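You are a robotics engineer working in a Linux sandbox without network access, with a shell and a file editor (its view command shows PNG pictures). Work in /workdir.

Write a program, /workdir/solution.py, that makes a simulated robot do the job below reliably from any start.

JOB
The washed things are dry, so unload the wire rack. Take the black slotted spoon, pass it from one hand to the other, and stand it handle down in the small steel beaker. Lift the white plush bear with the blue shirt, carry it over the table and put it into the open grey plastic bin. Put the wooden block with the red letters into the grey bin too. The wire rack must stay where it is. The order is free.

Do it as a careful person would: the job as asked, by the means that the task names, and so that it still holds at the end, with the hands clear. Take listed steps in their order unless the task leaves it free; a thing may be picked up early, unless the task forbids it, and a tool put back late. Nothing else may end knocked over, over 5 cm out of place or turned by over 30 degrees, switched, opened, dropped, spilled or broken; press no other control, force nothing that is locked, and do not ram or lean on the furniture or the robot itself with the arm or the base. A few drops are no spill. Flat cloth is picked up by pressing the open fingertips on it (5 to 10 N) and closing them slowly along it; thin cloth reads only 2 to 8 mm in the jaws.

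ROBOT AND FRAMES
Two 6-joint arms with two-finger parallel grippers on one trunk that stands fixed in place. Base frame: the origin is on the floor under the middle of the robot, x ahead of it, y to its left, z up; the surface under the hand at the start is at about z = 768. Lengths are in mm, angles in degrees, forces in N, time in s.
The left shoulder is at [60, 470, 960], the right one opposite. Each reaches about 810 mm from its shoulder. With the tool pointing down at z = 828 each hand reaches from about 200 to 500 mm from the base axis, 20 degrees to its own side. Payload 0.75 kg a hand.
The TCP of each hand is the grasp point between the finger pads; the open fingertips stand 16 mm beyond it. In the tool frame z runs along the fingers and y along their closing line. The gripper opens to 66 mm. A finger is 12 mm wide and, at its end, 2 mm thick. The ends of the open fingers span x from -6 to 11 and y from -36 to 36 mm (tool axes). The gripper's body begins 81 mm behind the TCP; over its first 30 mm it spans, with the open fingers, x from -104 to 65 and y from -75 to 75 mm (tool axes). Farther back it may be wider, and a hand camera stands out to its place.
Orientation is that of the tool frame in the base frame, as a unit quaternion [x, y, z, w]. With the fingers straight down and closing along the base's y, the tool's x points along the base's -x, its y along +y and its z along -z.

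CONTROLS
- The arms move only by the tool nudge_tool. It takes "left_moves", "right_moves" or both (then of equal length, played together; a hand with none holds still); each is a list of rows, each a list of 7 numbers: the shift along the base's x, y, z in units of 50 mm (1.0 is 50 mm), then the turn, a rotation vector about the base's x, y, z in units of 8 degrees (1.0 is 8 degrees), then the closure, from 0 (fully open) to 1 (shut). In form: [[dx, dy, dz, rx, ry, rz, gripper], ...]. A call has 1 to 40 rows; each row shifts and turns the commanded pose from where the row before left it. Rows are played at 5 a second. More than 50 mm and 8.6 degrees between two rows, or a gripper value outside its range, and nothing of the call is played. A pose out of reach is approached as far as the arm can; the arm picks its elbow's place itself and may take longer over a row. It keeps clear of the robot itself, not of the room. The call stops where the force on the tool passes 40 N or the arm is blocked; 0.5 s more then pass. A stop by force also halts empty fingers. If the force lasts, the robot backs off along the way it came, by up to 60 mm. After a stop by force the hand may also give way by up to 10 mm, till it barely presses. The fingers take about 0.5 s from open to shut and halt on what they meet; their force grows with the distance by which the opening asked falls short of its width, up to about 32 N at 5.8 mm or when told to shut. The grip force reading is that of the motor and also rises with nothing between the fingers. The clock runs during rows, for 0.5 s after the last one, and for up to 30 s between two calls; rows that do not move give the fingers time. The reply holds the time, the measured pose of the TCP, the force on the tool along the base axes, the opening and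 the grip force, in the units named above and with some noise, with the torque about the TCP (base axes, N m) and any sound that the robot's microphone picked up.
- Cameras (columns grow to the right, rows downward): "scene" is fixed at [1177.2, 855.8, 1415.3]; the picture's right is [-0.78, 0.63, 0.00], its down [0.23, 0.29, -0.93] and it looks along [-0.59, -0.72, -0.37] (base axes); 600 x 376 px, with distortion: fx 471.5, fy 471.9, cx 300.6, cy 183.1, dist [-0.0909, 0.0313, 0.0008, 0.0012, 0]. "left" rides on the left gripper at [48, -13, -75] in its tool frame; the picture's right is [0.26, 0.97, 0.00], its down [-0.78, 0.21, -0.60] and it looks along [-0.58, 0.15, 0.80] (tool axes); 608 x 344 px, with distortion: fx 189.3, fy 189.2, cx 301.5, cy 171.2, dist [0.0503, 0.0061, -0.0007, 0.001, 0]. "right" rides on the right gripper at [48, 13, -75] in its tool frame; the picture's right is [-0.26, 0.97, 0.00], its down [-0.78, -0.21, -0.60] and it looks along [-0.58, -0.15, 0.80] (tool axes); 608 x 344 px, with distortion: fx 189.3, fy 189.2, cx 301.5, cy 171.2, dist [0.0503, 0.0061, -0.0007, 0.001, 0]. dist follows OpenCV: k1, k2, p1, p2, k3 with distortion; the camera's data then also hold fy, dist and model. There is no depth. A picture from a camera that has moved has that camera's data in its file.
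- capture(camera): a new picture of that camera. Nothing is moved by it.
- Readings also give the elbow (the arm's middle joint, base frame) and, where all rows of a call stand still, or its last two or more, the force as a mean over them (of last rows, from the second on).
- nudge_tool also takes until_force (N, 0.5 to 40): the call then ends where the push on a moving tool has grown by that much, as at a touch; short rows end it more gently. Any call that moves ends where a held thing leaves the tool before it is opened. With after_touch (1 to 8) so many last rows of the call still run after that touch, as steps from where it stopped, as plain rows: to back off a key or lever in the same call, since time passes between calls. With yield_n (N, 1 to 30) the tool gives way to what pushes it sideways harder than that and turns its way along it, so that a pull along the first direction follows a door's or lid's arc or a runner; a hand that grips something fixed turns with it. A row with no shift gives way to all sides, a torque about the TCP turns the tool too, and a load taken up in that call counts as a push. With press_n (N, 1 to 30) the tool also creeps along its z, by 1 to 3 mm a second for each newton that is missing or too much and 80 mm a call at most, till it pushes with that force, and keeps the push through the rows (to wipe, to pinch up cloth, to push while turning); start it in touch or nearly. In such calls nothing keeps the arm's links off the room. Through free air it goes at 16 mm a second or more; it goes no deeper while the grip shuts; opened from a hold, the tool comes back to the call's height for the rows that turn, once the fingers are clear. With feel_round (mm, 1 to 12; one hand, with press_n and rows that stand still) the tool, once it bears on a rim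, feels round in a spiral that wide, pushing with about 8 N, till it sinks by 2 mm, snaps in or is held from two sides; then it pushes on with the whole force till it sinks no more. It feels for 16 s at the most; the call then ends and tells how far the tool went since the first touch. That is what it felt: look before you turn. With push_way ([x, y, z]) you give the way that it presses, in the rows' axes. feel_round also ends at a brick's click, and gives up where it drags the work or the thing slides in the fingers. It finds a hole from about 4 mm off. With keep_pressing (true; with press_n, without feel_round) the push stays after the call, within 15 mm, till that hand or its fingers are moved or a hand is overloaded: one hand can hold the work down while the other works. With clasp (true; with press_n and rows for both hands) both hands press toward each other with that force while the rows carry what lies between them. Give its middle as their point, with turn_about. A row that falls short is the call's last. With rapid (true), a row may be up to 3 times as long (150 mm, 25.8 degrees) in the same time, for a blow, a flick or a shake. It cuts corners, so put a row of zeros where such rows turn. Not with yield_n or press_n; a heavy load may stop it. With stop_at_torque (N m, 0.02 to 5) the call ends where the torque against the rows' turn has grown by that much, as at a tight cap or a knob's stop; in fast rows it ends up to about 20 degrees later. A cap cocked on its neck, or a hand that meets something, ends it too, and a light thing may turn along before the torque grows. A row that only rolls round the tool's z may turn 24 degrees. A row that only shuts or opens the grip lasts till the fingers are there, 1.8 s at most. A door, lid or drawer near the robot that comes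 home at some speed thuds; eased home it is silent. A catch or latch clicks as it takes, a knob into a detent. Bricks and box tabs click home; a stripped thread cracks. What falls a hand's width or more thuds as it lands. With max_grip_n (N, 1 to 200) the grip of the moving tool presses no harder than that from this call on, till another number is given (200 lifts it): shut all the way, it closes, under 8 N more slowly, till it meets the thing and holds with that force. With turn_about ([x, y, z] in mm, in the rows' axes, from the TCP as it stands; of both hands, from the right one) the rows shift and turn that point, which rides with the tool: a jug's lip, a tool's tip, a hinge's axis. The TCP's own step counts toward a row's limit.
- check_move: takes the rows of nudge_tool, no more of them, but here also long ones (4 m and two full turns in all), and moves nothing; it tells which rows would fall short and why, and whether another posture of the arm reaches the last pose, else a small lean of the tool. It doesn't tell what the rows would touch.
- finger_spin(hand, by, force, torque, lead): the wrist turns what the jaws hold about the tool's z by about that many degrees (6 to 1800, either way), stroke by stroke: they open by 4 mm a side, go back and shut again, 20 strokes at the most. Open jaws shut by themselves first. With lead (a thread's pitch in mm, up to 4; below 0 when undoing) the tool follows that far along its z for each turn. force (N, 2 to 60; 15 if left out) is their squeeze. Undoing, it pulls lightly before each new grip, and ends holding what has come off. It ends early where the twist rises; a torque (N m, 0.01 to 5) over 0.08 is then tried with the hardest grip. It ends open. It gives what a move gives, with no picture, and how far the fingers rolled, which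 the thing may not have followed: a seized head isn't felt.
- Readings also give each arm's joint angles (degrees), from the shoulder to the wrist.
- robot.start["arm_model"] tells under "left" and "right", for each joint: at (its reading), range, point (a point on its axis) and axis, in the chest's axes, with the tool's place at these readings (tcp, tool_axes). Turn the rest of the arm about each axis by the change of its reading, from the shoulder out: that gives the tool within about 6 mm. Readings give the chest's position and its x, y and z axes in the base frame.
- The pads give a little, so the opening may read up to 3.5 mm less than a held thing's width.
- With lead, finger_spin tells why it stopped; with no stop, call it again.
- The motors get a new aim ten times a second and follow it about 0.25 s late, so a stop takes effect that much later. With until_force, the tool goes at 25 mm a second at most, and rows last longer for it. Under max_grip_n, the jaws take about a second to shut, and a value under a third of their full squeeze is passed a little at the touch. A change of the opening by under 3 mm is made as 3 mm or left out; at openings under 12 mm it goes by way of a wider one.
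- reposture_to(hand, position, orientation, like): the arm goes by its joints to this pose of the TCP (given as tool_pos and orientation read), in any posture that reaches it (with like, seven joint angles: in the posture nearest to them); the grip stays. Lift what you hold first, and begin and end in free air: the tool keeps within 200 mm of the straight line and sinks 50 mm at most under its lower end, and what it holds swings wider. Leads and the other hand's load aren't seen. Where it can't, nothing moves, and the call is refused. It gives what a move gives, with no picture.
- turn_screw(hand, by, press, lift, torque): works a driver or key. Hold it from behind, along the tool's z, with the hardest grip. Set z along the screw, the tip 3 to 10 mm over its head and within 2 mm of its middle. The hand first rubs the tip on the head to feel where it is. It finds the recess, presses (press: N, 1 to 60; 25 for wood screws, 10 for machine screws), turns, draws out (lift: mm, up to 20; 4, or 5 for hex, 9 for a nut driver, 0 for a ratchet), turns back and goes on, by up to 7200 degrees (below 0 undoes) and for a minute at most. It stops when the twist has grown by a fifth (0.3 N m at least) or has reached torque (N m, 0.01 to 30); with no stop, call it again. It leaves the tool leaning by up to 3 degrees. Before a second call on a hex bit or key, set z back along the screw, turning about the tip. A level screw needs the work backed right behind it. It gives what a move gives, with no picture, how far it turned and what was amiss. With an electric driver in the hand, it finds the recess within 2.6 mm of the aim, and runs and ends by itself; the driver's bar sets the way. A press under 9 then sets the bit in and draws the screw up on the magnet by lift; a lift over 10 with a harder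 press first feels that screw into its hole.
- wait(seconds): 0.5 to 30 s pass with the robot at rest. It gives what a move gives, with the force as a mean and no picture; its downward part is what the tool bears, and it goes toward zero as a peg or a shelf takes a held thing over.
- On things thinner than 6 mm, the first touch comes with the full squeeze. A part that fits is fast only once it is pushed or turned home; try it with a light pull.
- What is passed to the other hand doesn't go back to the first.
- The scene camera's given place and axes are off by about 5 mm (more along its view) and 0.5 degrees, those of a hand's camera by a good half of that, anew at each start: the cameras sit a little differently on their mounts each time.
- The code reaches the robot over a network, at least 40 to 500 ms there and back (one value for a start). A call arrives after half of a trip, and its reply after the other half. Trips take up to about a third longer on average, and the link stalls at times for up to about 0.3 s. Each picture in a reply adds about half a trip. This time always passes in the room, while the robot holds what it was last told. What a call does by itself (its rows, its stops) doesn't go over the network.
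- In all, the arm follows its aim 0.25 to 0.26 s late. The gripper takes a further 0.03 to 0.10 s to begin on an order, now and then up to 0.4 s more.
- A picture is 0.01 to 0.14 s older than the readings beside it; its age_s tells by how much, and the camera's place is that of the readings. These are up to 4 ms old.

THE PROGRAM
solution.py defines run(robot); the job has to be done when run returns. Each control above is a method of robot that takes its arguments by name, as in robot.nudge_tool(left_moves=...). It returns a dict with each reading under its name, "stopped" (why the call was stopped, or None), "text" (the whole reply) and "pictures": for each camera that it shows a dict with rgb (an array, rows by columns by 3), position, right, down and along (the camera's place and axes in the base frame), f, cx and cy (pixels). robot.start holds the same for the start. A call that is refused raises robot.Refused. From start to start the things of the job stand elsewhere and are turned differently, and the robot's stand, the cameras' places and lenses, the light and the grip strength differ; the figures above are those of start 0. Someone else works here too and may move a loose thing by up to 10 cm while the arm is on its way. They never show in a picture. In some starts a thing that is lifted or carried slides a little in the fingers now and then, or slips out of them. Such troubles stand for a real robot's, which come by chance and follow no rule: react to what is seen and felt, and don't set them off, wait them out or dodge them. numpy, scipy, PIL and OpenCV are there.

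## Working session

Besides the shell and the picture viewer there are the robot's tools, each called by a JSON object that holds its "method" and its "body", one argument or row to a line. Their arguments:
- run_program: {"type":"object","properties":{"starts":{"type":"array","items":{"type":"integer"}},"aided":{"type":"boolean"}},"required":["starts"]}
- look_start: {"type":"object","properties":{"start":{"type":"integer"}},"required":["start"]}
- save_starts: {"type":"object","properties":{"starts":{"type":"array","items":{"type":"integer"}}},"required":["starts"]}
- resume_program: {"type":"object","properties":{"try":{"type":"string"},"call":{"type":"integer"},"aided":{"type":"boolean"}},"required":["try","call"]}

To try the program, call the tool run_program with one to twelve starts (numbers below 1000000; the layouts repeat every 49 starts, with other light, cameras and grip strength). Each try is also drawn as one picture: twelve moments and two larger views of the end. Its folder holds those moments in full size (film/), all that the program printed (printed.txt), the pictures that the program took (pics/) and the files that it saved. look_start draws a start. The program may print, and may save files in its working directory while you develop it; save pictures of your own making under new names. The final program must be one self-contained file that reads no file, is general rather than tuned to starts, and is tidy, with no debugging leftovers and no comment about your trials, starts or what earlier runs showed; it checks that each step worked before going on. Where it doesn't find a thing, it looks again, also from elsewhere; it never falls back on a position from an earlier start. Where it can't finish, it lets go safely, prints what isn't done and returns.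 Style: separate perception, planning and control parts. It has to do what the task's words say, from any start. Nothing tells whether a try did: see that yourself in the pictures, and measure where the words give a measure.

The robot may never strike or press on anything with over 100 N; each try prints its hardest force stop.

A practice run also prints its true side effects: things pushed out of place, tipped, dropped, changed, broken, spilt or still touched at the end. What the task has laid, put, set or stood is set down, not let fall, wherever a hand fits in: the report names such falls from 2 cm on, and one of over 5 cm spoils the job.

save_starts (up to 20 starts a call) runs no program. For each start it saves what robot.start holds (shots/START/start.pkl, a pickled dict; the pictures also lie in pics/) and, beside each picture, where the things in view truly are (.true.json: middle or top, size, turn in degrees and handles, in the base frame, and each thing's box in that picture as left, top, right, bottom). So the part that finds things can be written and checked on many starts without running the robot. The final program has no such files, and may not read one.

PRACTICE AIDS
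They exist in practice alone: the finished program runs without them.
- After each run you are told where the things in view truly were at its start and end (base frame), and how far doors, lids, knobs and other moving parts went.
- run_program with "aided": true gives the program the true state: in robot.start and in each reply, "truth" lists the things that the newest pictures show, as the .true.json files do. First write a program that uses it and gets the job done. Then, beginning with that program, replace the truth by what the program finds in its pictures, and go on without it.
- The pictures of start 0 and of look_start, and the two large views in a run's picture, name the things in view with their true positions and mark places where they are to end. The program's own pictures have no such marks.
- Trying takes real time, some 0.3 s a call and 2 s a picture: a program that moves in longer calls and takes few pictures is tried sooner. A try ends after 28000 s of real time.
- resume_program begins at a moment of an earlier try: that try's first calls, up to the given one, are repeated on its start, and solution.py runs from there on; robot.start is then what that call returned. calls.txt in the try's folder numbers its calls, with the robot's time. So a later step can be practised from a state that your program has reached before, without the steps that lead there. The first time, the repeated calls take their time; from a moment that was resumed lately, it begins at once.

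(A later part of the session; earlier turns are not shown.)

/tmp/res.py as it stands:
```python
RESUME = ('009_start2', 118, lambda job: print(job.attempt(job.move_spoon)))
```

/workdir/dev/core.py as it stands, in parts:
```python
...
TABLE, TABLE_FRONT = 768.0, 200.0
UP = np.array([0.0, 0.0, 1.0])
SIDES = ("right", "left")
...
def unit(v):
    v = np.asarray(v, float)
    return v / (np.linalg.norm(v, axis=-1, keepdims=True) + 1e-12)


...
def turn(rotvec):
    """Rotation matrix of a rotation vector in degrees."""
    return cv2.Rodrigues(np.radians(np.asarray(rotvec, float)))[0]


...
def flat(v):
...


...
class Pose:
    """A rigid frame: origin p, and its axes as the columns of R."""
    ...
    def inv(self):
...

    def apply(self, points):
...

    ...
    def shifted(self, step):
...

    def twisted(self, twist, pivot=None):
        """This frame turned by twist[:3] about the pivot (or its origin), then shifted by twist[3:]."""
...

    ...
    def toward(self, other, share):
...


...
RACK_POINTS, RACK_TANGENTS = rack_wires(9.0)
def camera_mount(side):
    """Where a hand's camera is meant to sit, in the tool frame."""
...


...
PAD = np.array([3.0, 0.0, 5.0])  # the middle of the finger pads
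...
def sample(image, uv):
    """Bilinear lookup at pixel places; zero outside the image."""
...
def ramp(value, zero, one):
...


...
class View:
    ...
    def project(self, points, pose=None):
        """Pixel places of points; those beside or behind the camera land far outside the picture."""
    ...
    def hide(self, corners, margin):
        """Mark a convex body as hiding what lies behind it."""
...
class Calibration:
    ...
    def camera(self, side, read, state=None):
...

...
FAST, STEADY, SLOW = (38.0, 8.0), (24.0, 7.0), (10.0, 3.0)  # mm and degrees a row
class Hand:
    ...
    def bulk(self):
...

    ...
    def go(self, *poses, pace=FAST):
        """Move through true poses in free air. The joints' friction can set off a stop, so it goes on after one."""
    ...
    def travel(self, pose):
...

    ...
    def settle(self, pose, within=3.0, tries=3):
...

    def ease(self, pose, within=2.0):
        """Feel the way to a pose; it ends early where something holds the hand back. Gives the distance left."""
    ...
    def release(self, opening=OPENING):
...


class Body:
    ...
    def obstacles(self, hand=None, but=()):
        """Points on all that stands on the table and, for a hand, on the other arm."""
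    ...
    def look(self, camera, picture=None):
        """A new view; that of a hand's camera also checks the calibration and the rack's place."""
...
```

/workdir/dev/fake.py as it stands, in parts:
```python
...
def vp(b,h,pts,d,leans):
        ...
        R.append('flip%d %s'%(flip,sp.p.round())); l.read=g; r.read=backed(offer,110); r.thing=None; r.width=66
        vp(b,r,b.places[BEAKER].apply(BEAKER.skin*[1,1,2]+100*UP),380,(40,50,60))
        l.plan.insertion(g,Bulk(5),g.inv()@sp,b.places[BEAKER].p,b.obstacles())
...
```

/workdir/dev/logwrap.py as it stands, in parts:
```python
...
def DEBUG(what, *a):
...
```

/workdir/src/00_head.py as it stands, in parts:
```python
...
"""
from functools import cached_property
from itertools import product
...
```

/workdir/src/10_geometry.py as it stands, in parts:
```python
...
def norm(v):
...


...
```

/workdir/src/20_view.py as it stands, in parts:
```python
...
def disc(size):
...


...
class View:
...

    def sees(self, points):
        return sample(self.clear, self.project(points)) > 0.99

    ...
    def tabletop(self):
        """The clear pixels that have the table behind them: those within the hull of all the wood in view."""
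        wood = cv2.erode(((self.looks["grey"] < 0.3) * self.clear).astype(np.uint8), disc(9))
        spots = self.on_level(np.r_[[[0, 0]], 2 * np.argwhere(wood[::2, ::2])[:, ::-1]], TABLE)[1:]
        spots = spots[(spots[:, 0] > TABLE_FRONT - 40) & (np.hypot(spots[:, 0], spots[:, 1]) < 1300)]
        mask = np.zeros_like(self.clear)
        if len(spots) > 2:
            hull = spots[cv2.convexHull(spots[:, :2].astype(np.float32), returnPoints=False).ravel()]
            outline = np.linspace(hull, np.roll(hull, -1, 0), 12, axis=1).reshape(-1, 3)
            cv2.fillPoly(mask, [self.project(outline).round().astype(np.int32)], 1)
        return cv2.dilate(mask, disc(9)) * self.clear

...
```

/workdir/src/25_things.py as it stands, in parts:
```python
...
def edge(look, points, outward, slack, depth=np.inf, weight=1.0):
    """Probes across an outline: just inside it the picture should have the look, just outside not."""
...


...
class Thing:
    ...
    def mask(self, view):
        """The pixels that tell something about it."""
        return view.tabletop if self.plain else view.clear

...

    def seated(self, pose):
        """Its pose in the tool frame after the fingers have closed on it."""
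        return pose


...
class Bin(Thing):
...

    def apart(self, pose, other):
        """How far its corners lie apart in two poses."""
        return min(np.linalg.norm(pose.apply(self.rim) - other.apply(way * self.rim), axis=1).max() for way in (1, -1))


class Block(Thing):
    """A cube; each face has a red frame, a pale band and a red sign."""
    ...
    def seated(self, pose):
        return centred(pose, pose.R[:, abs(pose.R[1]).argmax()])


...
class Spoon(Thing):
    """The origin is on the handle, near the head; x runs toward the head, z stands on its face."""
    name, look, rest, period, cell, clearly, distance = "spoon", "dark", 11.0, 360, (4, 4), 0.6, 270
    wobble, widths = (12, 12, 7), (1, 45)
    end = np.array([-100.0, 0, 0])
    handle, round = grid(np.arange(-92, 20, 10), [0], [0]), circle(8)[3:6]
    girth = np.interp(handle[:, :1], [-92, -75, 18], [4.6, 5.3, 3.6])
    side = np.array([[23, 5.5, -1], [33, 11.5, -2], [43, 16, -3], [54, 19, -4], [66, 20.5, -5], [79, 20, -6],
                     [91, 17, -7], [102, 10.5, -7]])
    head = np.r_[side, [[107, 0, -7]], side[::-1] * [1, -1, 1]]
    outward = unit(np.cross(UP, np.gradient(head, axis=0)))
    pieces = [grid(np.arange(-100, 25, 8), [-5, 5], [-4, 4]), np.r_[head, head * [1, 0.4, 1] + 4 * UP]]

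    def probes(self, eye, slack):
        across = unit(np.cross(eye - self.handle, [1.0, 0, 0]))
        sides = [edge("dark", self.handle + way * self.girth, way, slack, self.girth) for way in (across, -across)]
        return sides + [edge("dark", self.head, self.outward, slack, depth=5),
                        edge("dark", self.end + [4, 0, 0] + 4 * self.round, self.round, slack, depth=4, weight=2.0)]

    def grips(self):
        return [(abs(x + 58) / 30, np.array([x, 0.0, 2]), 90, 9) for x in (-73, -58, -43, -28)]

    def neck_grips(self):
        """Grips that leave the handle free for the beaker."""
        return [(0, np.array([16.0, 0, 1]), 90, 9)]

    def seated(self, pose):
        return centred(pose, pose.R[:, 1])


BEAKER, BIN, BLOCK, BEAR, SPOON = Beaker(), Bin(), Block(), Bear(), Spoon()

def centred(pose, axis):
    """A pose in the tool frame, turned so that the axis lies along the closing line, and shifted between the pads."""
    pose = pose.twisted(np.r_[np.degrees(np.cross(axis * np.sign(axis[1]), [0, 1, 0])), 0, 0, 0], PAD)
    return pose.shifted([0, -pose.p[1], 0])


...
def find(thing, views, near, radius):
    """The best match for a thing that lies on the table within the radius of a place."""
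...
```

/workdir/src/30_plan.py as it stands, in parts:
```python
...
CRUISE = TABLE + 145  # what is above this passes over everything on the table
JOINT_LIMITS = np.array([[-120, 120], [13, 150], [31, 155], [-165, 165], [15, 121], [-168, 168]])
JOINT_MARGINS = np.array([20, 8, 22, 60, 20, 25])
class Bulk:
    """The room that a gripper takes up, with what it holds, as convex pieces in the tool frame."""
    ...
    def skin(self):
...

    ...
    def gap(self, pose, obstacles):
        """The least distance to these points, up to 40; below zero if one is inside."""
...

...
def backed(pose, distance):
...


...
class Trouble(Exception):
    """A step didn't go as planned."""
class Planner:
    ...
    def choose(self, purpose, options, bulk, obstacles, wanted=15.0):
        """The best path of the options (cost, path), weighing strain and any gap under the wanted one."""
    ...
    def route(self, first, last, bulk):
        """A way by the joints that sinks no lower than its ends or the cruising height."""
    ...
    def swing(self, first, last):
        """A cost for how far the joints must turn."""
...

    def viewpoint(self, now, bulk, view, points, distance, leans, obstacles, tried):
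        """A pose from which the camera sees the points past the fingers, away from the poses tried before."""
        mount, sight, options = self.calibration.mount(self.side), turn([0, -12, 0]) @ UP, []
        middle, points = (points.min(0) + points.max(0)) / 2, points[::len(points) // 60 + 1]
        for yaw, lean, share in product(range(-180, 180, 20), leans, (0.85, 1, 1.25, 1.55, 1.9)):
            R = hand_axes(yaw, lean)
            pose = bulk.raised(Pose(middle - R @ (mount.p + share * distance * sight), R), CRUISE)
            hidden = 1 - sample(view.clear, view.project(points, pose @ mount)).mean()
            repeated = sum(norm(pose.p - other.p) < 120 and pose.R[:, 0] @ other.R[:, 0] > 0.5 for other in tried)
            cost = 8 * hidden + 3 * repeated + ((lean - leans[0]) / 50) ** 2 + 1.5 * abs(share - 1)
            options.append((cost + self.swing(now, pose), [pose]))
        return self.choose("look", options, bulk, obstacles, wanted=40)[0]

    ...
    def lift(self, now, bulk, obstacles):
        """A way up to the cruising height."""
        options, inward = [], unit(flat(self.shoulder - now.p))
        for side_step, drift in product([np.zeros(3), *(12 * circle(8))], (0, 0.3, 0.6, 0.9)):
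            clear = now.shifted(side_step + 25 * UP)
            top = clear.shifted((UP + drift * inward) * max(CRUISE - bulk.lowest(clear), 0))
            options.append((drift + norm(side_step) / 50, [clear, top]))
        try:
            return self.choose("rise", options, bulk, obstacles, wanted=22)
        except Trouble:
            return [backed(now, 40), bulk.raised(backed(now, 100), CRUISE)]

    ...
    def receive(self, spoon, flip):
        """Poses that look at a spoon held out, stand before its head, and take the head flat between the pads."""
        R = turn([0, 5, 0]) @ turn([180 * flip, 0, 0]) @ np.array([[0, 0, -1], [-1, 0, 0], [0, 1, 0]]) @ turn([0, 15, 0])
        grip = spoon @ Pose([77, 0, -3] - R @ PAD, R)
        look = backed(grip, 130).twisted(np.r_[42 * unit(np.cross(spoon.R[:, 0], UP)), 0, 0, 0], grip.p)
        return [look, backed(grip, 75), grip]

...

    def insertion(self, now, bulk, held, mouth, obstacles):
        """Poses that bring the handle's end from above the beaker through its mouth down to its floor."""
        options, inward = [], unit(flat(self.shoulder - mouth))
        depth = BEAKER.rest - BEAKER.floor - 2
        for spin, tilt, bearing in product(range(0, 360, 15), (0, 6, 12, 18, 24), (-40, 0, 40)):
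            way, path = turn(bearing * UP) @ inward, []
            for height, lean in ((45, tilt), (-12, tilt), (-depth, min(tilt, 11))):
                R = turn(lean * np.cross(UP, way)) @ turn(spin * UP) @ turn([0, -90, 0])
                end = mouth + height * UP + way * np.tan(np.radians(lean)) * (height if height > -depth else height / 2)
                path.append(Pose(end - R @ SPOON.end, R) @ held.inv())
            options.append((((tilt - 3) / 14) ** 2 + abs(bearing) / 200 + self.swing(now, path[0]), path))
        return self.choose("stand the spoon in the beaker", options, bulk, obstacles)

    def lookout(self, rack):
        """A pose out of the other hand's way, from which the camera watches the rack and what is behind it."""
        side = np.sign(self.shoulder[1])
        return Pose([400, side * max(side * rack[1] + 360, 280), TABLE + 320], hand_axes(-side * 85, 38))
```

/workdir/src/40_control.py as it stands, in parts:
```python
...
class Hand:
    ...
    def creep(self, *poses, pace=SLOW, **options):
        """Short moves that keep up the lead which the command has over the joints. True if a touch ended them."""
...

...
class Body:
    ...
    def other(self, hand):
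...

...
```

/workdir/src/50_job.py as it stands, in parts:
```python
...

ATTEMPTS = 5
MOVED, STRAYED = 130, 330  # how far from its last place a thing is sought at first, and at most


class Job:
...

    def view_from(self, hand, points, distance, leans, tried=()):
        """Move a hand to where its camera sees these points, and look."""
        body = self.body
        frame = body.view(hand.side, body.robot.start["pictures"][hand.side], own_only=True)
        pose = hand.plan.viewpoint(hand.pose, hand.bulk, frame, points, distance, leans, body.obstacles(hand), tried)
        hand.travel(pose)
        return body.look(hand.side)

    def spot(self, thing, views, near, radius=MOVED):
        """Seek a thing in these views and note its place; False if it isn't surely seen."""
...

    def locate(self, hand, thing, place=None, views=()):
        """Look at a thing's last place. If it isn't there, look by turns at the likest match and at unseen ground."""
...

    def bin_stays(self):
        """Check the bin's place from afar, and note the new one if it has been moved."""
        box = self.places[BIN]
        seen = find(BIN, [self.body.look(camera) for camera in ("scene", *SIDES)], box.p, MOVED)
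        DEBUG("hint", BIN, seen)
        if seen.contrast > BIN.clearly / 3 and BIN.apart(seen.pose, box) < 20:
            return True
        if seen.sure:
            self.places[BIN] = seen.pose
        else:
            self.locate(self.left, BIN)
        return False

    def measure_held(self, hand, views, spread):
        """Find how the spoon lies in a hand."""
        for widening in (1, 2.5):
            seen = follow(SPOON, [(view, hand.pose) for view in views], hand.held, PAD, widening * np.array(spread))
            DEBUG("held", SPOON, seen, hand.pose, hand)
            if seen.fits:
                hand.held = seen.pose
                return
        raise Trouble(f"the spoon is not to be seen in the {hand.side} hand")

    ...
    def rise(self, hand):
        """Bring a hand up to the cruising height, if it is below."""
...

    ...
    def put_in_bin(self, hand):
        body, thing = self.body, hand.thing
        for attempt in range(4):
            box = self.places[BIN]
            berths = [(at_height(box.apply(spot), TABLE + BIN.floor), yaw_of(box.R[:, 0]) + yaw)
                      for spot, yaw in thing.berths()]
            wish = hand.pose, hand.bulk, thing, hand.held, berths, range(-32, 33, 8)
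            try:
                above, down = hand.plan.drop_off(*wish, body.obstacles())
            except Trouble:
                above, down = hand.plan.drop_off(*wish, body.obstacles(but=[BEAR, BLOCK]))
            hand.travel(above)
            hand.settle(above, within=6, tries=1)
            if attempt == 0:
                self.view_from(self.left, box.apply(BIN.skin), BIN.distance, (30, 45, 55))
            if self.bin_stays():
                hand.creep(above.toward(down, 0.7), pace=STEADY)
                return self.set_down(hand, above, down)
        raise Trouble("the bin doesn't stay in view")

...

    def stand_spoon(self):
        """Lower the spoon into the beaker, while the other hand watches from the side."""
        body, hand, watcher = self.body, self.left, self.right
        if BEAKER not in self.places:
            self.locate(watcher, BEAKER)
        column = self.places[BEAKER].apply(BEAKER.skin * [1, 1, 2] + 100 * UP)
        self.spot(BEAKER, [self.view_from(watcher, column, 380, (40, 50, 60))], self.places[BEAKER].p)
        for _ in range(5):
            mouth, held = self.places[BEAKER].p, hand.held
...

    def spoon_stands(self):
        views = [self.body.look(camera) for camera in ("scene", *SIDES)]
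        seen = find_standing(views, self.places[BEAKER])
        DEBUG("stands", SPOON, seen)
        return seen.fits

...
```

View /workdir/view/a.png

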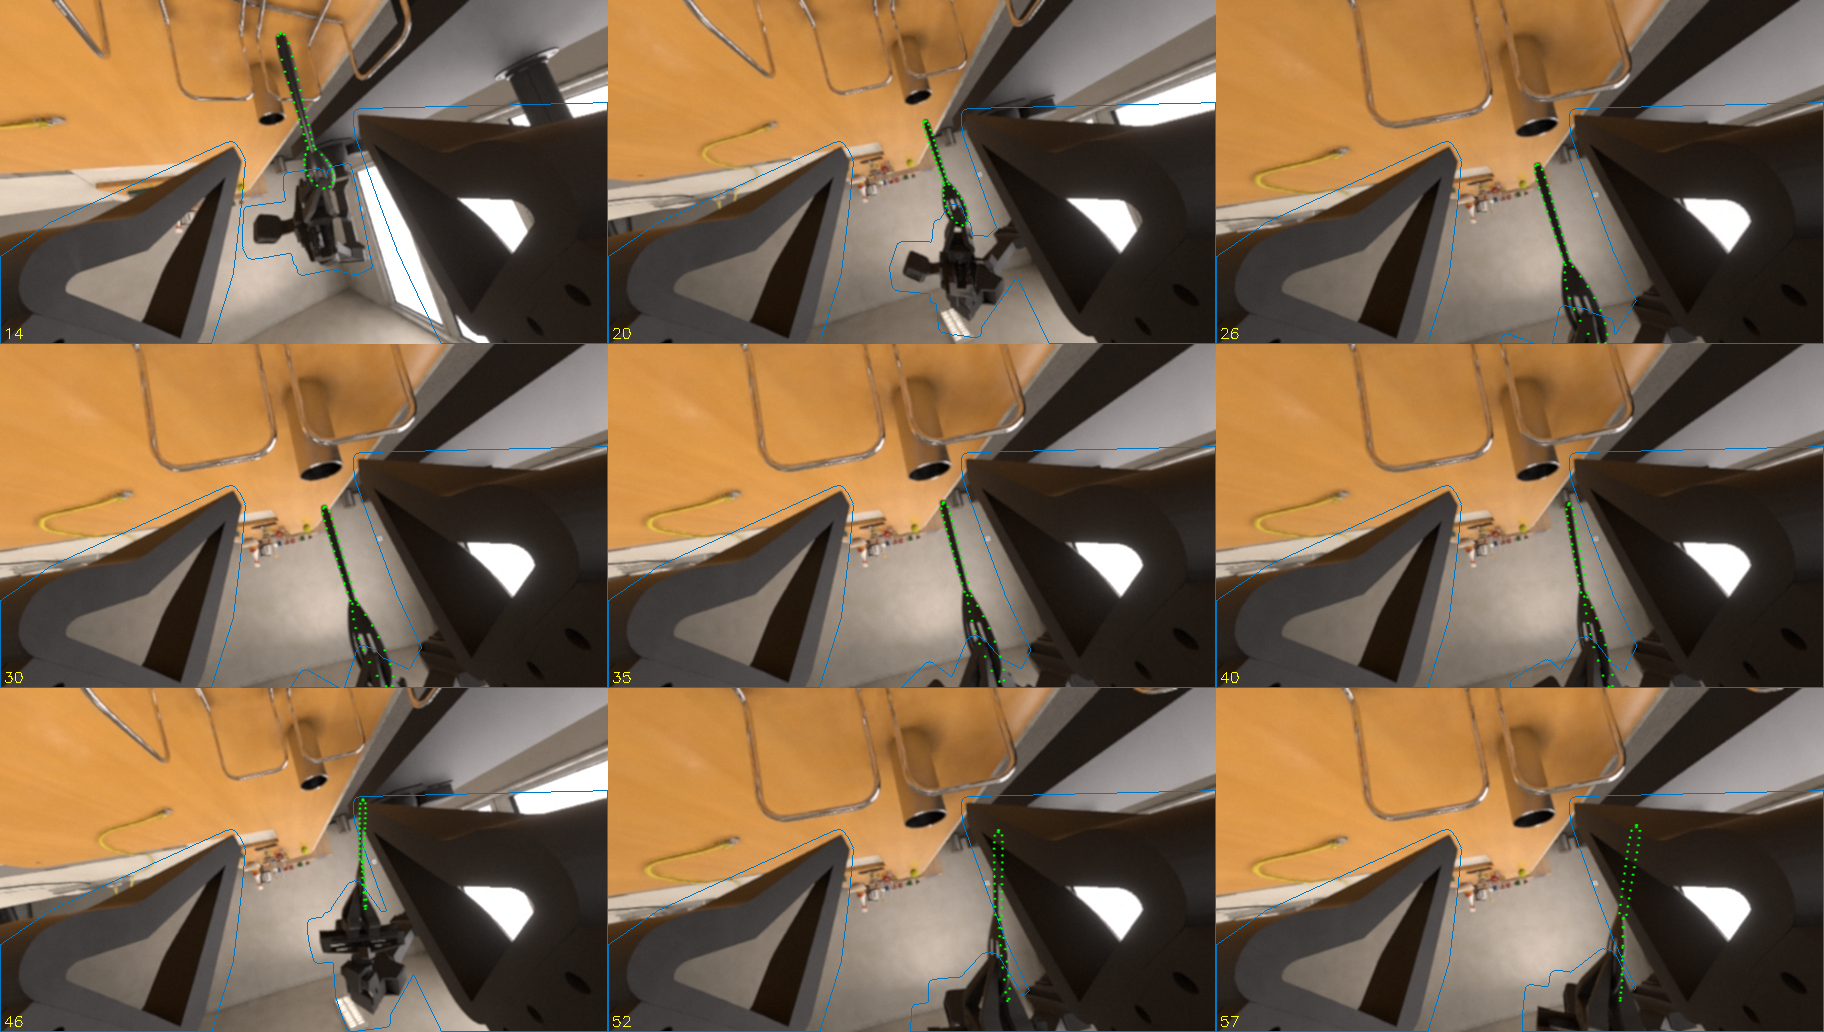

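```bash
cd /workdir; python - <<'EOF'
import re
def sub(path, old, new):
    s=open(path).read(); assert s.count(old)==1,(path,old,s.count(old)); open(path,'w').write(s.replace(old,new))
T='src/25_things.py'; P='src/30_plan.py'; J='src/50_job.py'
sub(T,'''        return centred(pose, pose.R[:, abs(pose.R[1]).argmax()])''','''        return centred(pose, np.eye(3)[abs(pose.R[1]).argmax()], np.zeros(3))''')
sub(T,'''np.r_[head, head * [1, 0.4, 1] + 4 * UP]]
''','''np.r_[head, head[2:-2] * [0.9, 0.4, 1] + [7, 0, 9]]]
    bowl = Pose([77, 0, 4], turn([0, 9, 0]))  # where the head is taken, flat between the pads
''')
sub(T,'''        return sides + [edge("dark", self.head, self.outward, slack, depth=5),
''','''        facing = ramp(abs(unit(eye - self.bowl.p)[..., 2]), 0.15, 0.5)
        return sides + [edge("dark", self.head, self.outward, slack, depth=5, weight=facing),
''')
sub(T,'''        return centred(pose, pose.R[:, 1])
''','''        if abs(pose.R[1, 2]) > abs(pose.R[1, 1]):
            return centred(pose, self.bowl.R[:, 2], self.bowl.p)
        return centred(pose, [0, 1, 0], np.zeros(3))
''')
sub(T,'''def centred(pose, axis):
    """A pose in the tool frame, turned so that the axis lies along the closing line, and shifted between the pads."""
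    pose = pose.twisted(np.r_[np.degrees(np.cross(axis * np.sign(axis[1]), [0, 1, 0])), 0, 0, 0], PAD)
    return pose.shifted([0, -pose.p[1], 0])''','''def centred(pose, axis, point):
    """A pose in the tool frame, moved so that an axis of it is the closing line and a point is between the pads."""
    axis = pose.R @ axis
    pose = pose.twisted(np.r_[np.degrees(np.cross(axis * np.sign(axis[1]), [0, 1, 0])), 0, 0, 0], PAD)
    return pose.shifted([0, -pose.apply(point)[1], 0])''')
sub(P,'''        R = turn([0, 5, 0]) @ turn([180 * flip, 0, 0]) @ np.array([[0, 0, -1], [-1, 0, 0], [0, 1, 0]]) @ turn([0, 15, 0])
        grip = spoon @ Pose([77, 0, -3] - R @ PAD, R)
''','''        # The handle comes to lie a little toward the camera's side, where it shows past the fingertips.
        R = turn([180 * flip, 0, 0]) @ np.array([[0, 0, -1], [-1, 0, 0], [0, 1, 0]]) @ turn([0, -10, 0])
        grip = spoon @ SPOON.bowl @ Pose(-R @ PAD, R)
''')
sub(P,'''        """A pose from which the camera sees the points past the fingers, away from the poses tried before."""''',
'''        """A pose, unlike those tried, from which the camera sees the points past the fingers and against the table."""''')
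sub(P,'''            hidden = 1 - sample(view.clear, view.project(points, pose @ mount)).mean()
''','''            camera = pose @ mount
            hidden = 1 - sample(view.clear, view.project(points, camera)).mean()
            rays = points - camera.p
            behind = camera.p + rays * (TABLE - camera.p[2]) / np.minimum(rays[:, 2:], -1)
            astray = (abs(behind - TABLE_MIDDLE)[:, :2] > TABLE_REACH).any(1).mean()
''')
sub(P,'''cost = 8 * hidden + 3 * repeated''','''cost = 8 * hidden + 3 * astray + 3 * repeated''')
sub(P,'''JOINT_LIMITS = ''','''TABLE_MIDDLE, TABLE_REACH = np.array([620, 0, TABLE]), [350, 900]  # this much surely is table
JOINT_LIMITS = ''')
s=open(P).read(); a=s.index('    def insertion'); b=s.index('    def lookout')
s=s[:a]+'''    def insertion(self, now, bulk, held, mouth, obstacles):
        """The spoon's poses, from the beaker's mouth, with the handle's end beside it, over it, in it and on its floor."""
        options, inward = [], unit(flat(self.shoulder - mouth))
        depth = BEAKER.rest - BEAKER.floor - 2
        for spin, tilt, bearing, side in product(range(0, 360, 15), (0, 6, 12, 18, 24), (-40, 0, 40), (-60, 60)):
            way, path = turn(bearing * UP) @ inward, []
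            for height, lean in ((45, tilt), (22, tilt), (-12, tilt), (-depth, min(tilt, 11))):
                R = turn(lean * np.cross(UP, way)) @ turn(spin * UP) @ turn([0, -90, 0])
                end = mouth + height * UP + way * np.tan(np.radians(lean)) * (height if height > -depth else height / 2)
                path.append(Pose(end - R @ SPOON.end, R) @ held.inv())
            path[0] = path[0].shifted(side * unit(flat(path[0].R[:, 1])))
            options.append((((tilt - 3) / 14) ** 2 + abs(bearing) / 200 + self.swing(now, path[0]), path))
        return [(pose @ held).shifted(-mouth) for pose in self.choose("reach the beaker", options, bulk, obstacles)]

'''+s[b:]
open(P,'w').write(s)
s=open(J).read(); a=s.index('    def stand_spoon'); b=s.index('    def spoon_stands')
s=s[:a]+'''    def line_up(self, hand, watcher):
        """Bring the handle's end over the beaker's mouth, as both hands see it. Gives the spoon's poses from there on."""
        body = self.body
        if BEAKER not in self.places:
            self.locate(watcher, BEAKER)
        for _ in range(4):
            beaker = self.places[BEAKER]
            beside, over, *down = hand.plan.insertion(hand.pose, Bulk(hand.width), hand.held, beaker.p, body.obstacles())
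            hover = self.carrying(hand, beside)
            scene = np.r_[beaker.apply(BEAKER.skin[::4]), (hover @ hand.held).apply(SPOON.skin)]
            room = np.concatenate([pose.apply(hand.bulk.skin) for pose in (hover, self.carrying(hand, down[-1]))])
            self.view_from(watcher, scene, 330, (15, 0, 30, 45), room=room)
            hand.travel(hover)
            hand.settle(hover, within=6, tries=1)
            self.measure_held(hand, [body.look(side) for side in SIDES], [5, 8, 3, 3, 2, 6])
            hand.settle(self.carrying(hand, over))
            DEBUG("eased", hand, self.carrying(hand, over))
            if self.in_line(hand, watcher, over):
                return down
            self.rise(hand)
        raise Trouble("the spoon and the beaker don't stay in line")

    def carrying(self, hand, spoon):
        """The hand's pose that gives the spoon this pose from the beaker's mouth."""
        return spoon.shifted(self.places[BEAKER].p) @ hand.held.inv()

    def in_line(self, hand, watcher, spoon):
        """Look at the beaker and the spoon, and tell if the handle's end is about where this pose has it."""
        views = [self.body.look(side) for side in SIDES]
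        for view in views:
            view.hide((hand.pose @ hand.held).apply(SPOON.pieces[0][::3]), 1)
        if not self.spot(BEAKER, views, self.places[BEAKER].p):
            return False
        return True

    def stand_spoon(self):
        """Lower the spoon into the beaker, while the other hand watches from the side."""
        hand, watcher = self.left, self.right
        inside, bottom = self.line_up(hand, watcher)
        for spoon in (inside, inside.toward(bottom, 0.5), bottom):
            short = hand.ease(self.carrying(hand, spoon), within=4)
            DEBUG("eased", hand, self.carrying(hand, spoon))
            DEBUG("look", self.body, watcher.side)
            DEBUG("look", self.body, hand.side)
            if short > 20:
                raise Trouble("something keeps the spoon out of the beaker")
        self.places[SPOON] = hand.pose @ hand.held
        hand.release()
        hand.go(backed(hand.pose, 60), pace=SLOW)
        hand.go(backed(hand.pose, 40))

'''+s[b:]
s=s.replace('''    def view_from(self, hand, points, distance, leans, tried=()):
        """Move a hand to where its camera sees these points, and look."""''','''    def view_from(self, hand, points, distance, leans, tried=(), room=NOTHING):
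        """Move a hand to where its camera sees these points, keeping off the given room, and look."""''')
s=s.replace('''        pose = hand.plan.viewpoint(hand.pose, hand.bulk, frame, points, distance, leans, body.obstacles(hand), tried)
        hand.travel(pose)''','''        obstacles = np.r_[body.obstacles(hand), room]
        hand.travel(hand.plan.viewpoint(hand.pose, hand.bulk, frame, points, distance, leans, obstacles, tried))''')
s=s.replace('ATTEMPTS = 5\n','ATTEMPTS = 5\nNOTHING = np.zeros((0, 3))\n')
open(J,'w').write(s)
s=open('dev/fake.py').read()
a=s.index("        vp(b,r,b.places[BEAKER]"); e=s.index("    except Trouble")
s=s[:a]+'''        l.thing=SPOON; l.held=g.inv()@sp; l.width=3; bk=b.places[BEAKER]
        c=[p.shifted(bk.p)@l.held.inv() for p in l.plan.insertion(g,Bulk(5),l.held,bk.p,b.obstacles())]
        pts=np.r_[bk.apply(BEAKER.skin[::4]),(c[0]@l.held).apply(SPOON.skin)]
        room=np.concatenate([p.apply(l.bulk.skin) for p in (c[0],c[-1])])
        frame=b.view('right',st['pictures']['right'],own_only=True)
        p=r.plan.viewpoint(r.pose,r.bulk,frame,pts,330,(15,0,30,45),np.r_[b.obstacles(r),room],())
        r.read=p; R.append('cam-mouth %s'%((p@camera_mount('right')).p-bk.p).round())
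        R.append('route gap %.0f'%min(l.bulk.gap(q,b.obstacles(l,but=[BEAKER])[len(RACK_POINTS):]) for q in l.plan.route(g,c[0],l.bulk)))
        R=R[-6:]
'''+s[e:]
open('dev/fake.py','w').write(s)
EOF
dev/build.sh dev/logwrap.py /tmp/res.py; python dev/fake.py "range(0,49,3)"
```

```text
0 [ 567. -461.] take 0.1/40/69 | flip1 [450.  10. 966.] | reach 0.3/40/17 | look 1.9/40/45 | cam-mouth [ -60. -404.  354.] | route gap 40 3.4s
3 [ 526. -456.] take 0.1/40/69 | flip1 [450.  10. 966.] | reach 0.3/40/15 | look 1.3/40/30 | cam-mouth [-165. -233.  382.] | route gap 40 2.6s
6 [ 495. -443.] take 0.1/40/69 | flip1 [450.  10. 966.] | reach 0.3/40/15 | look 1.4/40/45 | cam-mouth [ -89. -340.  300.] | route gap 40 2.3s
9 [ 408. -437.] take 0.1/40/69 | flip1 [450.  10. 966.] | reach 0.3/40/16 | look 2.0/40/45 | cam-mouth [-200. -354.  354.] | route gap 40 3.4s
12 [ 354. -395.] take 0.1/40/69 | flip1 [450.  10. 966.] | reach 0.3/40/18 | look 2.1/40/45 | cam-mouth [-204. -348.  354.] | route gap 40 2.9s
15 [ 379. -474.] take 0.1/40/69 | flip1 [450.  10. 966.] | reach 0.3/40/18 | look 1.5/40/45 | cam-mouth [-197. -309.  300.] | route gap 40 2.4s
18 [ 335. -489.] take 0.1/40/69 | flip1 [450.  10. 966.] | reach 0.3/40/19 | look 2.0/40/45 | cam-mouth [ -74. -392.  354.] | route gap 40 2.6s
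21 [ 341. -390.] take 0.1/40/69 | flip1 [450.  10. 966.] | reach 0.3/40/15 | look 1.5/40/45 | cam-mouth [-201. -300.  300.] | route gap 40 2.8s
24 [ 518. -463.] take 0.1/40/69 | flip1 [450.  10. 966.] | reach 0.3/40/19 | look 2.0/40/45 | cam-mouth [-215. -343.  354.] | route gap 40 3.4s
27 [ 373. -478.] take 0.1/40/69 | flip1 [450.  10. 966.] | reach 0.3/40/17 | look 2.2/40/45 | cam-mouth [-204. -349.  354.] | route gap 40 2.2s
30 [ 560. -600.] take 0.1/40/69 | flip1 [450.  10. 966.] | reach 0.6/40/19 | look 1.9/40/45 | cam-mouth [-220. -343.  354.] | route gap 40 2.3s
33 [ 560. -600.] take 0.1/40/69 | flip1 [450.  10. 966.] | reach 0.3/40/16 | look 2.2/40/45 | cam-mouth [-201. -355.  354.] | route gap 40 2.9s
36 [ 560. -600.] take 0.1/40/69 | flip1 [450.  10. 966.] | reach 0.3/40/15 | look 1.5/40/45 | cam-mouth [-202. -300.  300.] | route gap 40 2.5s
39 [ 423. -536.] take 0.1/40/69 | flip1 [450.  10. 966.] | reach 0.3/40/17 | look 1.9/40/45 | cam-mouth [ -60. -403.  354.] | route gap 40 2.5s
42 [ 426. -421.] take 0.1/40/69 | flip1 [450.  10. 966.] | reach 0.3/40/15 | look 1.9/40/45 | cam-mouth [ -58. -411.  354.] | route gap 40 2.9s
45 [ 492. -429.] take 0.1/40/69 | flip1 [450.  10. 966.] | reach 0.3/40/18 | look 2.1/40/45 | cam-mouth [-205. -348.  354.] | route gap 40 3.4s
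48 [ 409. -443.] take 0.1/40/69 | flip1 [450.  10. 966.] | reach 0.3/40/17 | look 2.0/40/45 | cam-mouth [ -60. -403.  354.] | route gap 40 2.6s
```

```bash
cd /workdir; cat > dev/ed.py <<'EOF'
T='/workdir/src/25_things.py'; P='/workdir/src/30_plan.py'; J='/workdir/src/50_job.py'; V='/workdir/src/20_view.py'; C='/workdir/src/40_control.py'; H='/workdir/src/00_head.py'; G='/workdir/src/10_geometry.py'; S='/workdir/src/15_shapes.py'
def sub(path, old, new):
    s=open(path).read(); assert s.count(old)==1,(path,old,s.count(old)); open(path,'w').write(s.replace(old,new))
def cut(path, first, after, new):
    s=open(path).read(); assert s.count(first)==1,(first,s.count(first)); a=s.index(first); b=s.index(after,a); open(path,'w').write(s[:a]+new+s[b:])
EOF
python - <<'EOF'
import sys; sys.path.insert(0,'dev')
from ed import *
sub(H,'from functools','from copy import copy\nfrom functools')
sub(V,'''    def sees(self, points):''','''    def without(self, corners):
        """A copy in which a convex body counts as hidden."""
        view = copy(self)
        view.clear = self.clear.copy()
        view.hide(corners, 2)
        return view

    def sees(self, points):''')
sub(V,'''"""The clear pixels that have the table''','''"""The pixels that have the table''')
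sub(V,'return cv2.dilate(mask, disc(9)) * self.clear','return cv2.dilate(mask, disc(9))')
sub(T,'return view.tabletop if self.plain else view.clear','return view.clear * view.tabletop if self.plain else view.clear')
sub(T,'''    for view in views:
        view.hide(beaker.apply(BEAKER.skin[::5]), 1)
    base = Pose(beaker.p - 50 * UP)''','''    views, base = [view.without(beaker.apply(BEAKER.skin[::5])) for view in views], Pose(beaker.p - 50 * UP)''')
sub(T,'''    def seated(self, pose):
        """Its pose in the tool frame after''','''    def apart(self, pose, other):
        """How far it lies apart in two poses."""
        return norm(pose.p - other.p)

    def seated(self, pose):
        """Its pose in the tool frame after''')
sub(T,'''        """How far its corners lie apart in two poses."""
''','')
cut(J,'    def bin_stays','    def measure_held','''    def stays(self, thing, views, seeker):
        """Tell if a thing still is at its place in these views. If it isn't, the seeker finds the new one."""
        last = self.places[thing]
        seen = find(thing, views, last.p, MOVED)
        DEBUG("hint", thing, seen)
        still = seen.contrast > thing.clearly / 3 and thing.apart(seen.pose, last) < 20
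        if seen.sure:
            self.places[thing] = seen.pose
        elif not still:
            self.locate(seeker, thing)
        return still

''')
sub(J,'if self.bin_stays():','if self.stays(BIN, [body.look(camera) for camera in ("scene", *SIDES)], self.left):')
cut(J,'    def line_up','    def spoon_stands','''    def carrying(self, spoon):
        """The left hand's pose that gives the spoon this pose from the beaker's mouth."""
        return spoon.shifted(self.places[BEAKER].p) @ self.left.held.inv()

    def line_up(self):
        """Bring the spoon beside the beaker while the right hand watches. Gives the spoon's poses from there on."""
        body, hand, watcher = self.body, self.left, self.right
        if BEAKER not in self.places:
            self.locate(watcher, BEAKER)
        for _ in range(3):
            beaker = self.places[BEAKER]
            course = hand.plan.insertion(hand.pose, Bulk(hand.width), hand.held, beaker.p, body.obstacles())
            path = [self.carrying(spoon) for spoon in course]
            watched = np.r_[beaker.apply(BEAKER.skin[::4]), (path[1] @ hand.held).apply(SPOON.pieces[0])]
            room = np.concatenate([pose.apply(hand.bulk.skin) for pose in path])
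            if self.stays(BEAKER, [self.view_from(watcher, watched, 310, (15, 0, 30, 45), room=room)], watcher):
                hand.travel(path[0])
                hand.settle(path[0], within=6, tries=1)
                self.measure_held(hand, [body.look(side) for side in SIDES], [5, 8, 3, 3, 2, 6])
                return course[1:]
        raise Trouble("the beaker doesn't stay in view")

    def astray(self, spoon):
        """Look at beaker and spoon again. Gives how far the handle's end lies beside where this pose has it."""
        hand, views = self.left, [self.body.look(side) for side in SIDES]
        if not self.stays(BEAKER, views[:1], self.right):
            raise Trouble("the beaker has been moved")
        beaker = self.places[BEAKER]
        self.measure_held(hand, [view.without(beaker.apply(BEAKER.skin[::5])) for view in views], [2, 3, 2, 1, 1, 3])
        return norm(flat((hand.pose @ hand.held).apply(SPOON.end) - beaker.p - spoon.apply(SPOON.end)))

    def stand_spoon(self):
        """Lower the spoon into the beaker, and let it go when it stands on the floor."""
        hand = self.left
        over, inside, bottom = self.line_up()
        for _ in range(3):
            hand.settle(self.carrying(over))
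            DEBUG("eased", hand, self.carrying(over))
            if self.astray(over) < 10:
                break
        else:
            raise Trouble("the spoon doesn't stay over the beaker")
        try:
            for spoon in (inside, inside.toward(bottom, 0.5), bottom):
                short = hand.ease(self.carrying(spoon), within=4)
                DEBUG("eased", hand, self.carrying(spoon))
                if short > 20:
                    raise Trouble("something keeps the spoon out of the beaker")
            if self.astray(bottom) > 25:
                raise Trouble("the spoon has missed the beaker")
        except Trouble:
            if hand.thing:
                hand.creep(self.carrying(inside), self.carrying(over))
            raise
        self.places[SPOON] = hand.pose @ hand.held
        hand.release()
        DEBUG("look", self.body, "right")
        hand.go(backed(hand.pose, 60), pace=SLOW)
        hand.go(backed(hand.pose, 40))

''')
sub('dev/fake.py',"(c[0]@l.held).apply(SPOON.skin)]","(c[1]@l.held).apply(SPOON.pieces[0])]")
sub('dev/fake.py',"pts,330","pts,310")
sub('dev/fake.py',"for p in (c[0],c[-1])]","for p in c]")
EOF
dev/build.sh dev/logwrap.py /tmp/res.py; python dev/fake.py "range(0,49,6)"
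```

```text
0 [ 567. -461.] take 0.1/40/69 | flip1 [450.  10. 966.] | reach 0.3/40/17 | look 1.2/40/45 | cam-mouth [ -56. -320.  232.] | route gap 40 3.5s
6 [ 495. -443.] take 0.1/40/69 | flip1 [450.  10. 966.] | reach 0.3/40/15 | look 1.1/40/45 | cam-mouth [ -57. -320.  232.] | route gap 40 2.2s
12 [ 354. -395.] take 0.1/40/69 | flip1 [450.  10. 966.] | reach 0.3/40/18 | look 1.2/40/45 | cam-mouth [ -56. -320.  232.] | route gap 40 2.7s
18 [ 335. -489.] take 0.1/40/69 | flip1 [450.  10. 966.] | reach 0.3/40/19 | look 0.7/40/30 | cam-mouth [-129. -224.  309.] | route gap 40 2.6s
24 [ 518. -463.] take 0.1/40/69 | flip1 [450.  10. 966.] | reach 0.3/40/19 | look 0.9/38/45 | cam-mouth [-130. -225.  190.] | route gap 31 2.3s
30 [ 560. -600.] take 0.1/40/69 | flip1 [450.  10. 966.] | reach 0.6/40/19 | look 1.0/40/45 | cam-mouth [-130. -225.  190.] | route gap 40 2.5s
36 [ 560. -600.] take 0.1/40/69 | flip1 [450.  10. 966.] | reach 0.3/40/15 | look 1.2/40/45 | cam-mouth [-162. -281.  232.] | route gap 37 3.2s
42 [ 426. -421.] take 0.1/40/69 | flip1 [450.  10. 966.] | reach 0.3/40/15 | look 1.2/40/45 | cam-mouth [ -57. -320.  232.] | route gap 40 2.7s
48 [ 409. -443.] take 0.1/40/69 | flip1 [450.  10. 966.] | reach 0.3/40/17 | look 1.1/40/45 | cam-mouth [ -57. -320.  232.] | route gap 40 3.3s
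```

{"method": "resume_program", "body": {
  "try": "009_start2",
  "call": 118,
  "aided": true
}}

```text
start 2: the program ran to its end; ended at 360 s after 45 calls; force stops 0; side effects: slotted spoon is still touched; picture: runs/011_start2/film.png
truly, at the start (base frame, mm): slotted spoon middle [291.0, -96.0, 779.0], turned -84.0 degrees; steel beaker top [394.0, 123.0, 771.0], turned 20.0 degrees; plush toy middle [476.0, -174.0, 802.0]; grey toy bin top [337.0, -565.0, 772.0], turned 101.0 degrees; letter block middle [482.0, -35.0, 785.0], turned -90.0 degrees; steel beaker middle [394.0, 123.0, 818.0], turned 20.0 degrees; wire rack middle [422.0, -115.0, 823.0], turned -91.0 degrees; grey toy bin middle [337.0, -565.0, 805.0], turned 101.0 degrees
truly, at the end (base frame, mm): slotted spoon middle [320.0, 139.0, 1011.0], turned 77.0 degrees; steel beaker top [394.0, 123.0, 771.0], turned 20.0 degrees; plush toy middle [353.0, -581.0, 802.0]; letter block middle [320.0, -487.0, 789.0], turned 11.0 degrees; steel beaker middle [394.0, 123.0, 818.0], turned 20.0 degrees; wire rack middle [422.0, -115.0, 823.0], turned -91.0 degrees
4.5] tilt 23/5
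  [21 335s] held spoon c 0.46 s 1.00 v 0.84 NO [ 321.3  139.4 1019. ] err [  2.8 -14.7   5.8 103.9] change [  0.3 -21.4   2.1] tip [-19.1  30.4 178. ] tilt 25/5
Trouble: the spoon is not to be seen in the left hand
  [21 335s] reach the beaker left cost 0.1 gap 40 [-42  59  73 -14  73  60] z [-12 -22 -97]
  [23 338s] hint beaker c 0.81 s 1.00 v 1.00 sure [400.7 135.5 868. ] err [ 2.6 -2.5  0.   0. ]
  [27 341s] held spoon c 0.34 s 1.00 v 0.79 NO [ 320.1  137.3 1008.5] err [  1.7 -20.9   4.3  99.8] change [  1.3 -20.4  -0.7] tip [-22.2  28.7 182.2] tilt 23/4
  [27 341s] held spoon c 0.41 s 1.00 v 0.84 NO [ 320.6  142.8 1011.6] err [  2.1 -15.3   7.4 100.4] change [  0.8 -22.8   1.7] tip [-22.1  28.5 177. ] tilt 26/4
Trouble: the spoon is not to be seen in the left hand
  [27 341s] reach the beaker left cost 0.1 gap 40 [-42  57  70 -14  74  60] z [-12 -22 -97]
  [29 344s] hint beaker c 0.78 s 1.00 v 1.00 sure [397.3 139.9 868. ] err [-0.8  1.8  0.   0. ]
  [33 347s] held spoon c 0.36 s 1.00 v 0.81 NO [ 325.4  133.3 1010.4] err [  0.  -19.8   4.2 102.1] change [  0.7 -20.    0.6] tip [-21.7  29.1 182.7] tilt 23/4
  [33 347s] held spoon c 0.46 s 1.00 v 0.85 NO [ 326.3  140.5 1015.2] err [  0.8 -12.5   9.1 102.1] change [  0.2 -22.2   5.9] tip [-20.8  28.6 175.3] tilt 26/4
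Trouble: the spoon is not to be seen in the left hand
  [33 347s] reach the beaker left cost 0.1 gap 40 [-41  58  72 -14  74  60] z [-12 -22 -97]
  [35 350s] hint beaker c 0.79 s 1.00 v 1.00 sure [398.7 137.4 868. ] err [ 0.6 -0.7  0.   0. ]
  [39 353s] held spoon c 0.32 s 1.00 v 0.80 NO [ 326.5  143.4 1014.6] err [  4.9 -16.    7.6 106.7] change [ -0.3 -16.5   0.5] tip [-11.3  34.2 178.3] tilt 20/4
  [39 353s] held spoon c 0.45 s 1.00 v 0.86 NO [ 326.3  151.7 1016.5] err [  4.7  -7.3   9.3 107.1] change [ -1.4 -21.5  -2.3] tip [-11.5  34.1 173.3] tilt 24/4
Trouble: the spoon is not to be seen in the left hand
  [39 353s] reach the beaker left cost 0.0 gap 40 [-42  58  71 -14  74  60] z [-12 -22 -97]
  [41 356s] hint beaker c 0.78 s 1.00 v 1.00 sure [397.  139.5 868. ] err [-1.1  1.4  0.   0. ]
  [45 359s] held spoon c 0.37 s 1.00 v 0.77 NO [ 325.2  135.8 1014.2] err [  2.8 -18.3   7.1 101.9] change [  0.6 -19.5  -1.4] tip [-19.2  30.7 178.7] tilt 22/4
  [45 359s] held spoon c 0.45 s 1.00 v 0.80 NO [ 326.6  147.1 1029.9] err [  4.2  -7.   22.7 101.3] change [  0.7 -20.9  -2.4] tip [-13.9  28.3 160.7] tilt 24/4
Trouble: the spoon is not to be seen in the left hand
False
cpu 8 s
```

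```bash
cd /workdir; head -14 runs/011_start2/printed.txt; python dev/show.py 011_start2 4 7 9 11 15 21 27 2>&1 | tail -3
```

```text
  [0 298s] take the spoon over left cost 0.1 gap 40 [-32  59  88 -90  43  21] z [ 17 -92 -35]
  [4 307s] held spoon c 0.98 s 0.31 v 0.19 fits [452.9   7.2 967.6] err [ 0.9  4.6 -1.7  0.2] change [-3.1 -6.   1.9] tip [45.8 -0.7  0.4] tilt 54/57
  [8 316s] eased left [ 0.2 -0.3 -0.1 -0.3  0.6 -1.8] F [-7.9  6.1  1.1]
  [10 319s] took left width 1.9 [18.  16.  78.3]
  [15 323s] held spoon c 0.84 s 0.68 v 0.71 fits [452.2   6.2 964.2] err [-0.6  4.5 -4.1 -1.3] change [0.4 0.8 3.1] tip [ 38.9  33.3 176.8] tilt 54/56
  [15 323s] reach the beaker left cost 0.3 gap 40 [-42  58  72 -14  74  60] z [-12 -22 -97]
  [17 328s] hint beaker c 0.80 s 1.00 v 1.00 sure [394.7 139.9 868. ] err [-3.4  1.8  0.   0. ]
  [21 335s] held spoon c 0.41 s 1.00 v 0.81 NO [ 320.4  134.  1014.3] err [  2.  -20.3   1.2 105.2] change [  0.3 -19.    1.3] tip [-18.9  31.3 184.5] tilt 23/5
  [21 335s] held spoon c 0.46 s 1.00 v 0.84 NO [ 321.3  139.4 1019. ] err [  2.8 -14.7   5.8 103.9] change [  0.3 -21.4   2.1] tip [-19.1  30.4 178. ] tilt 25/5
Trouble: the spoon is not to be seen in the left hand
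  [21 335s] reach the beaker left cost 0.1 gap 40 [-42  59  73 -14  73  60] z [-12 -22 -97]
  [23 338s] hint beaker c 0.81 s 1.00 v 1.00 sure [400.7 135.5 868. ] err [ 2.6 -2.5  0.   0. ]
  [27 341s] held spoon c 0.34 s 1.00 v 0.79 NO [ 320.1  137.3 1008.5] err [  1.7 -20.9   4.3  99.8] change [  1.3 -20.4  -0.7] tip [-22.2  28.7 182.2] tilt 23/4
  [27 341s] held spoon c 0.41 s 1.00 v 0.84 NO [ 320.6  142.8 1011.6] err [  2.1 -15.3   7.4 100.4] change [  0.8 -22.8   1.7] tip [-22.1  28.5 177. ] tilt 26/4
```

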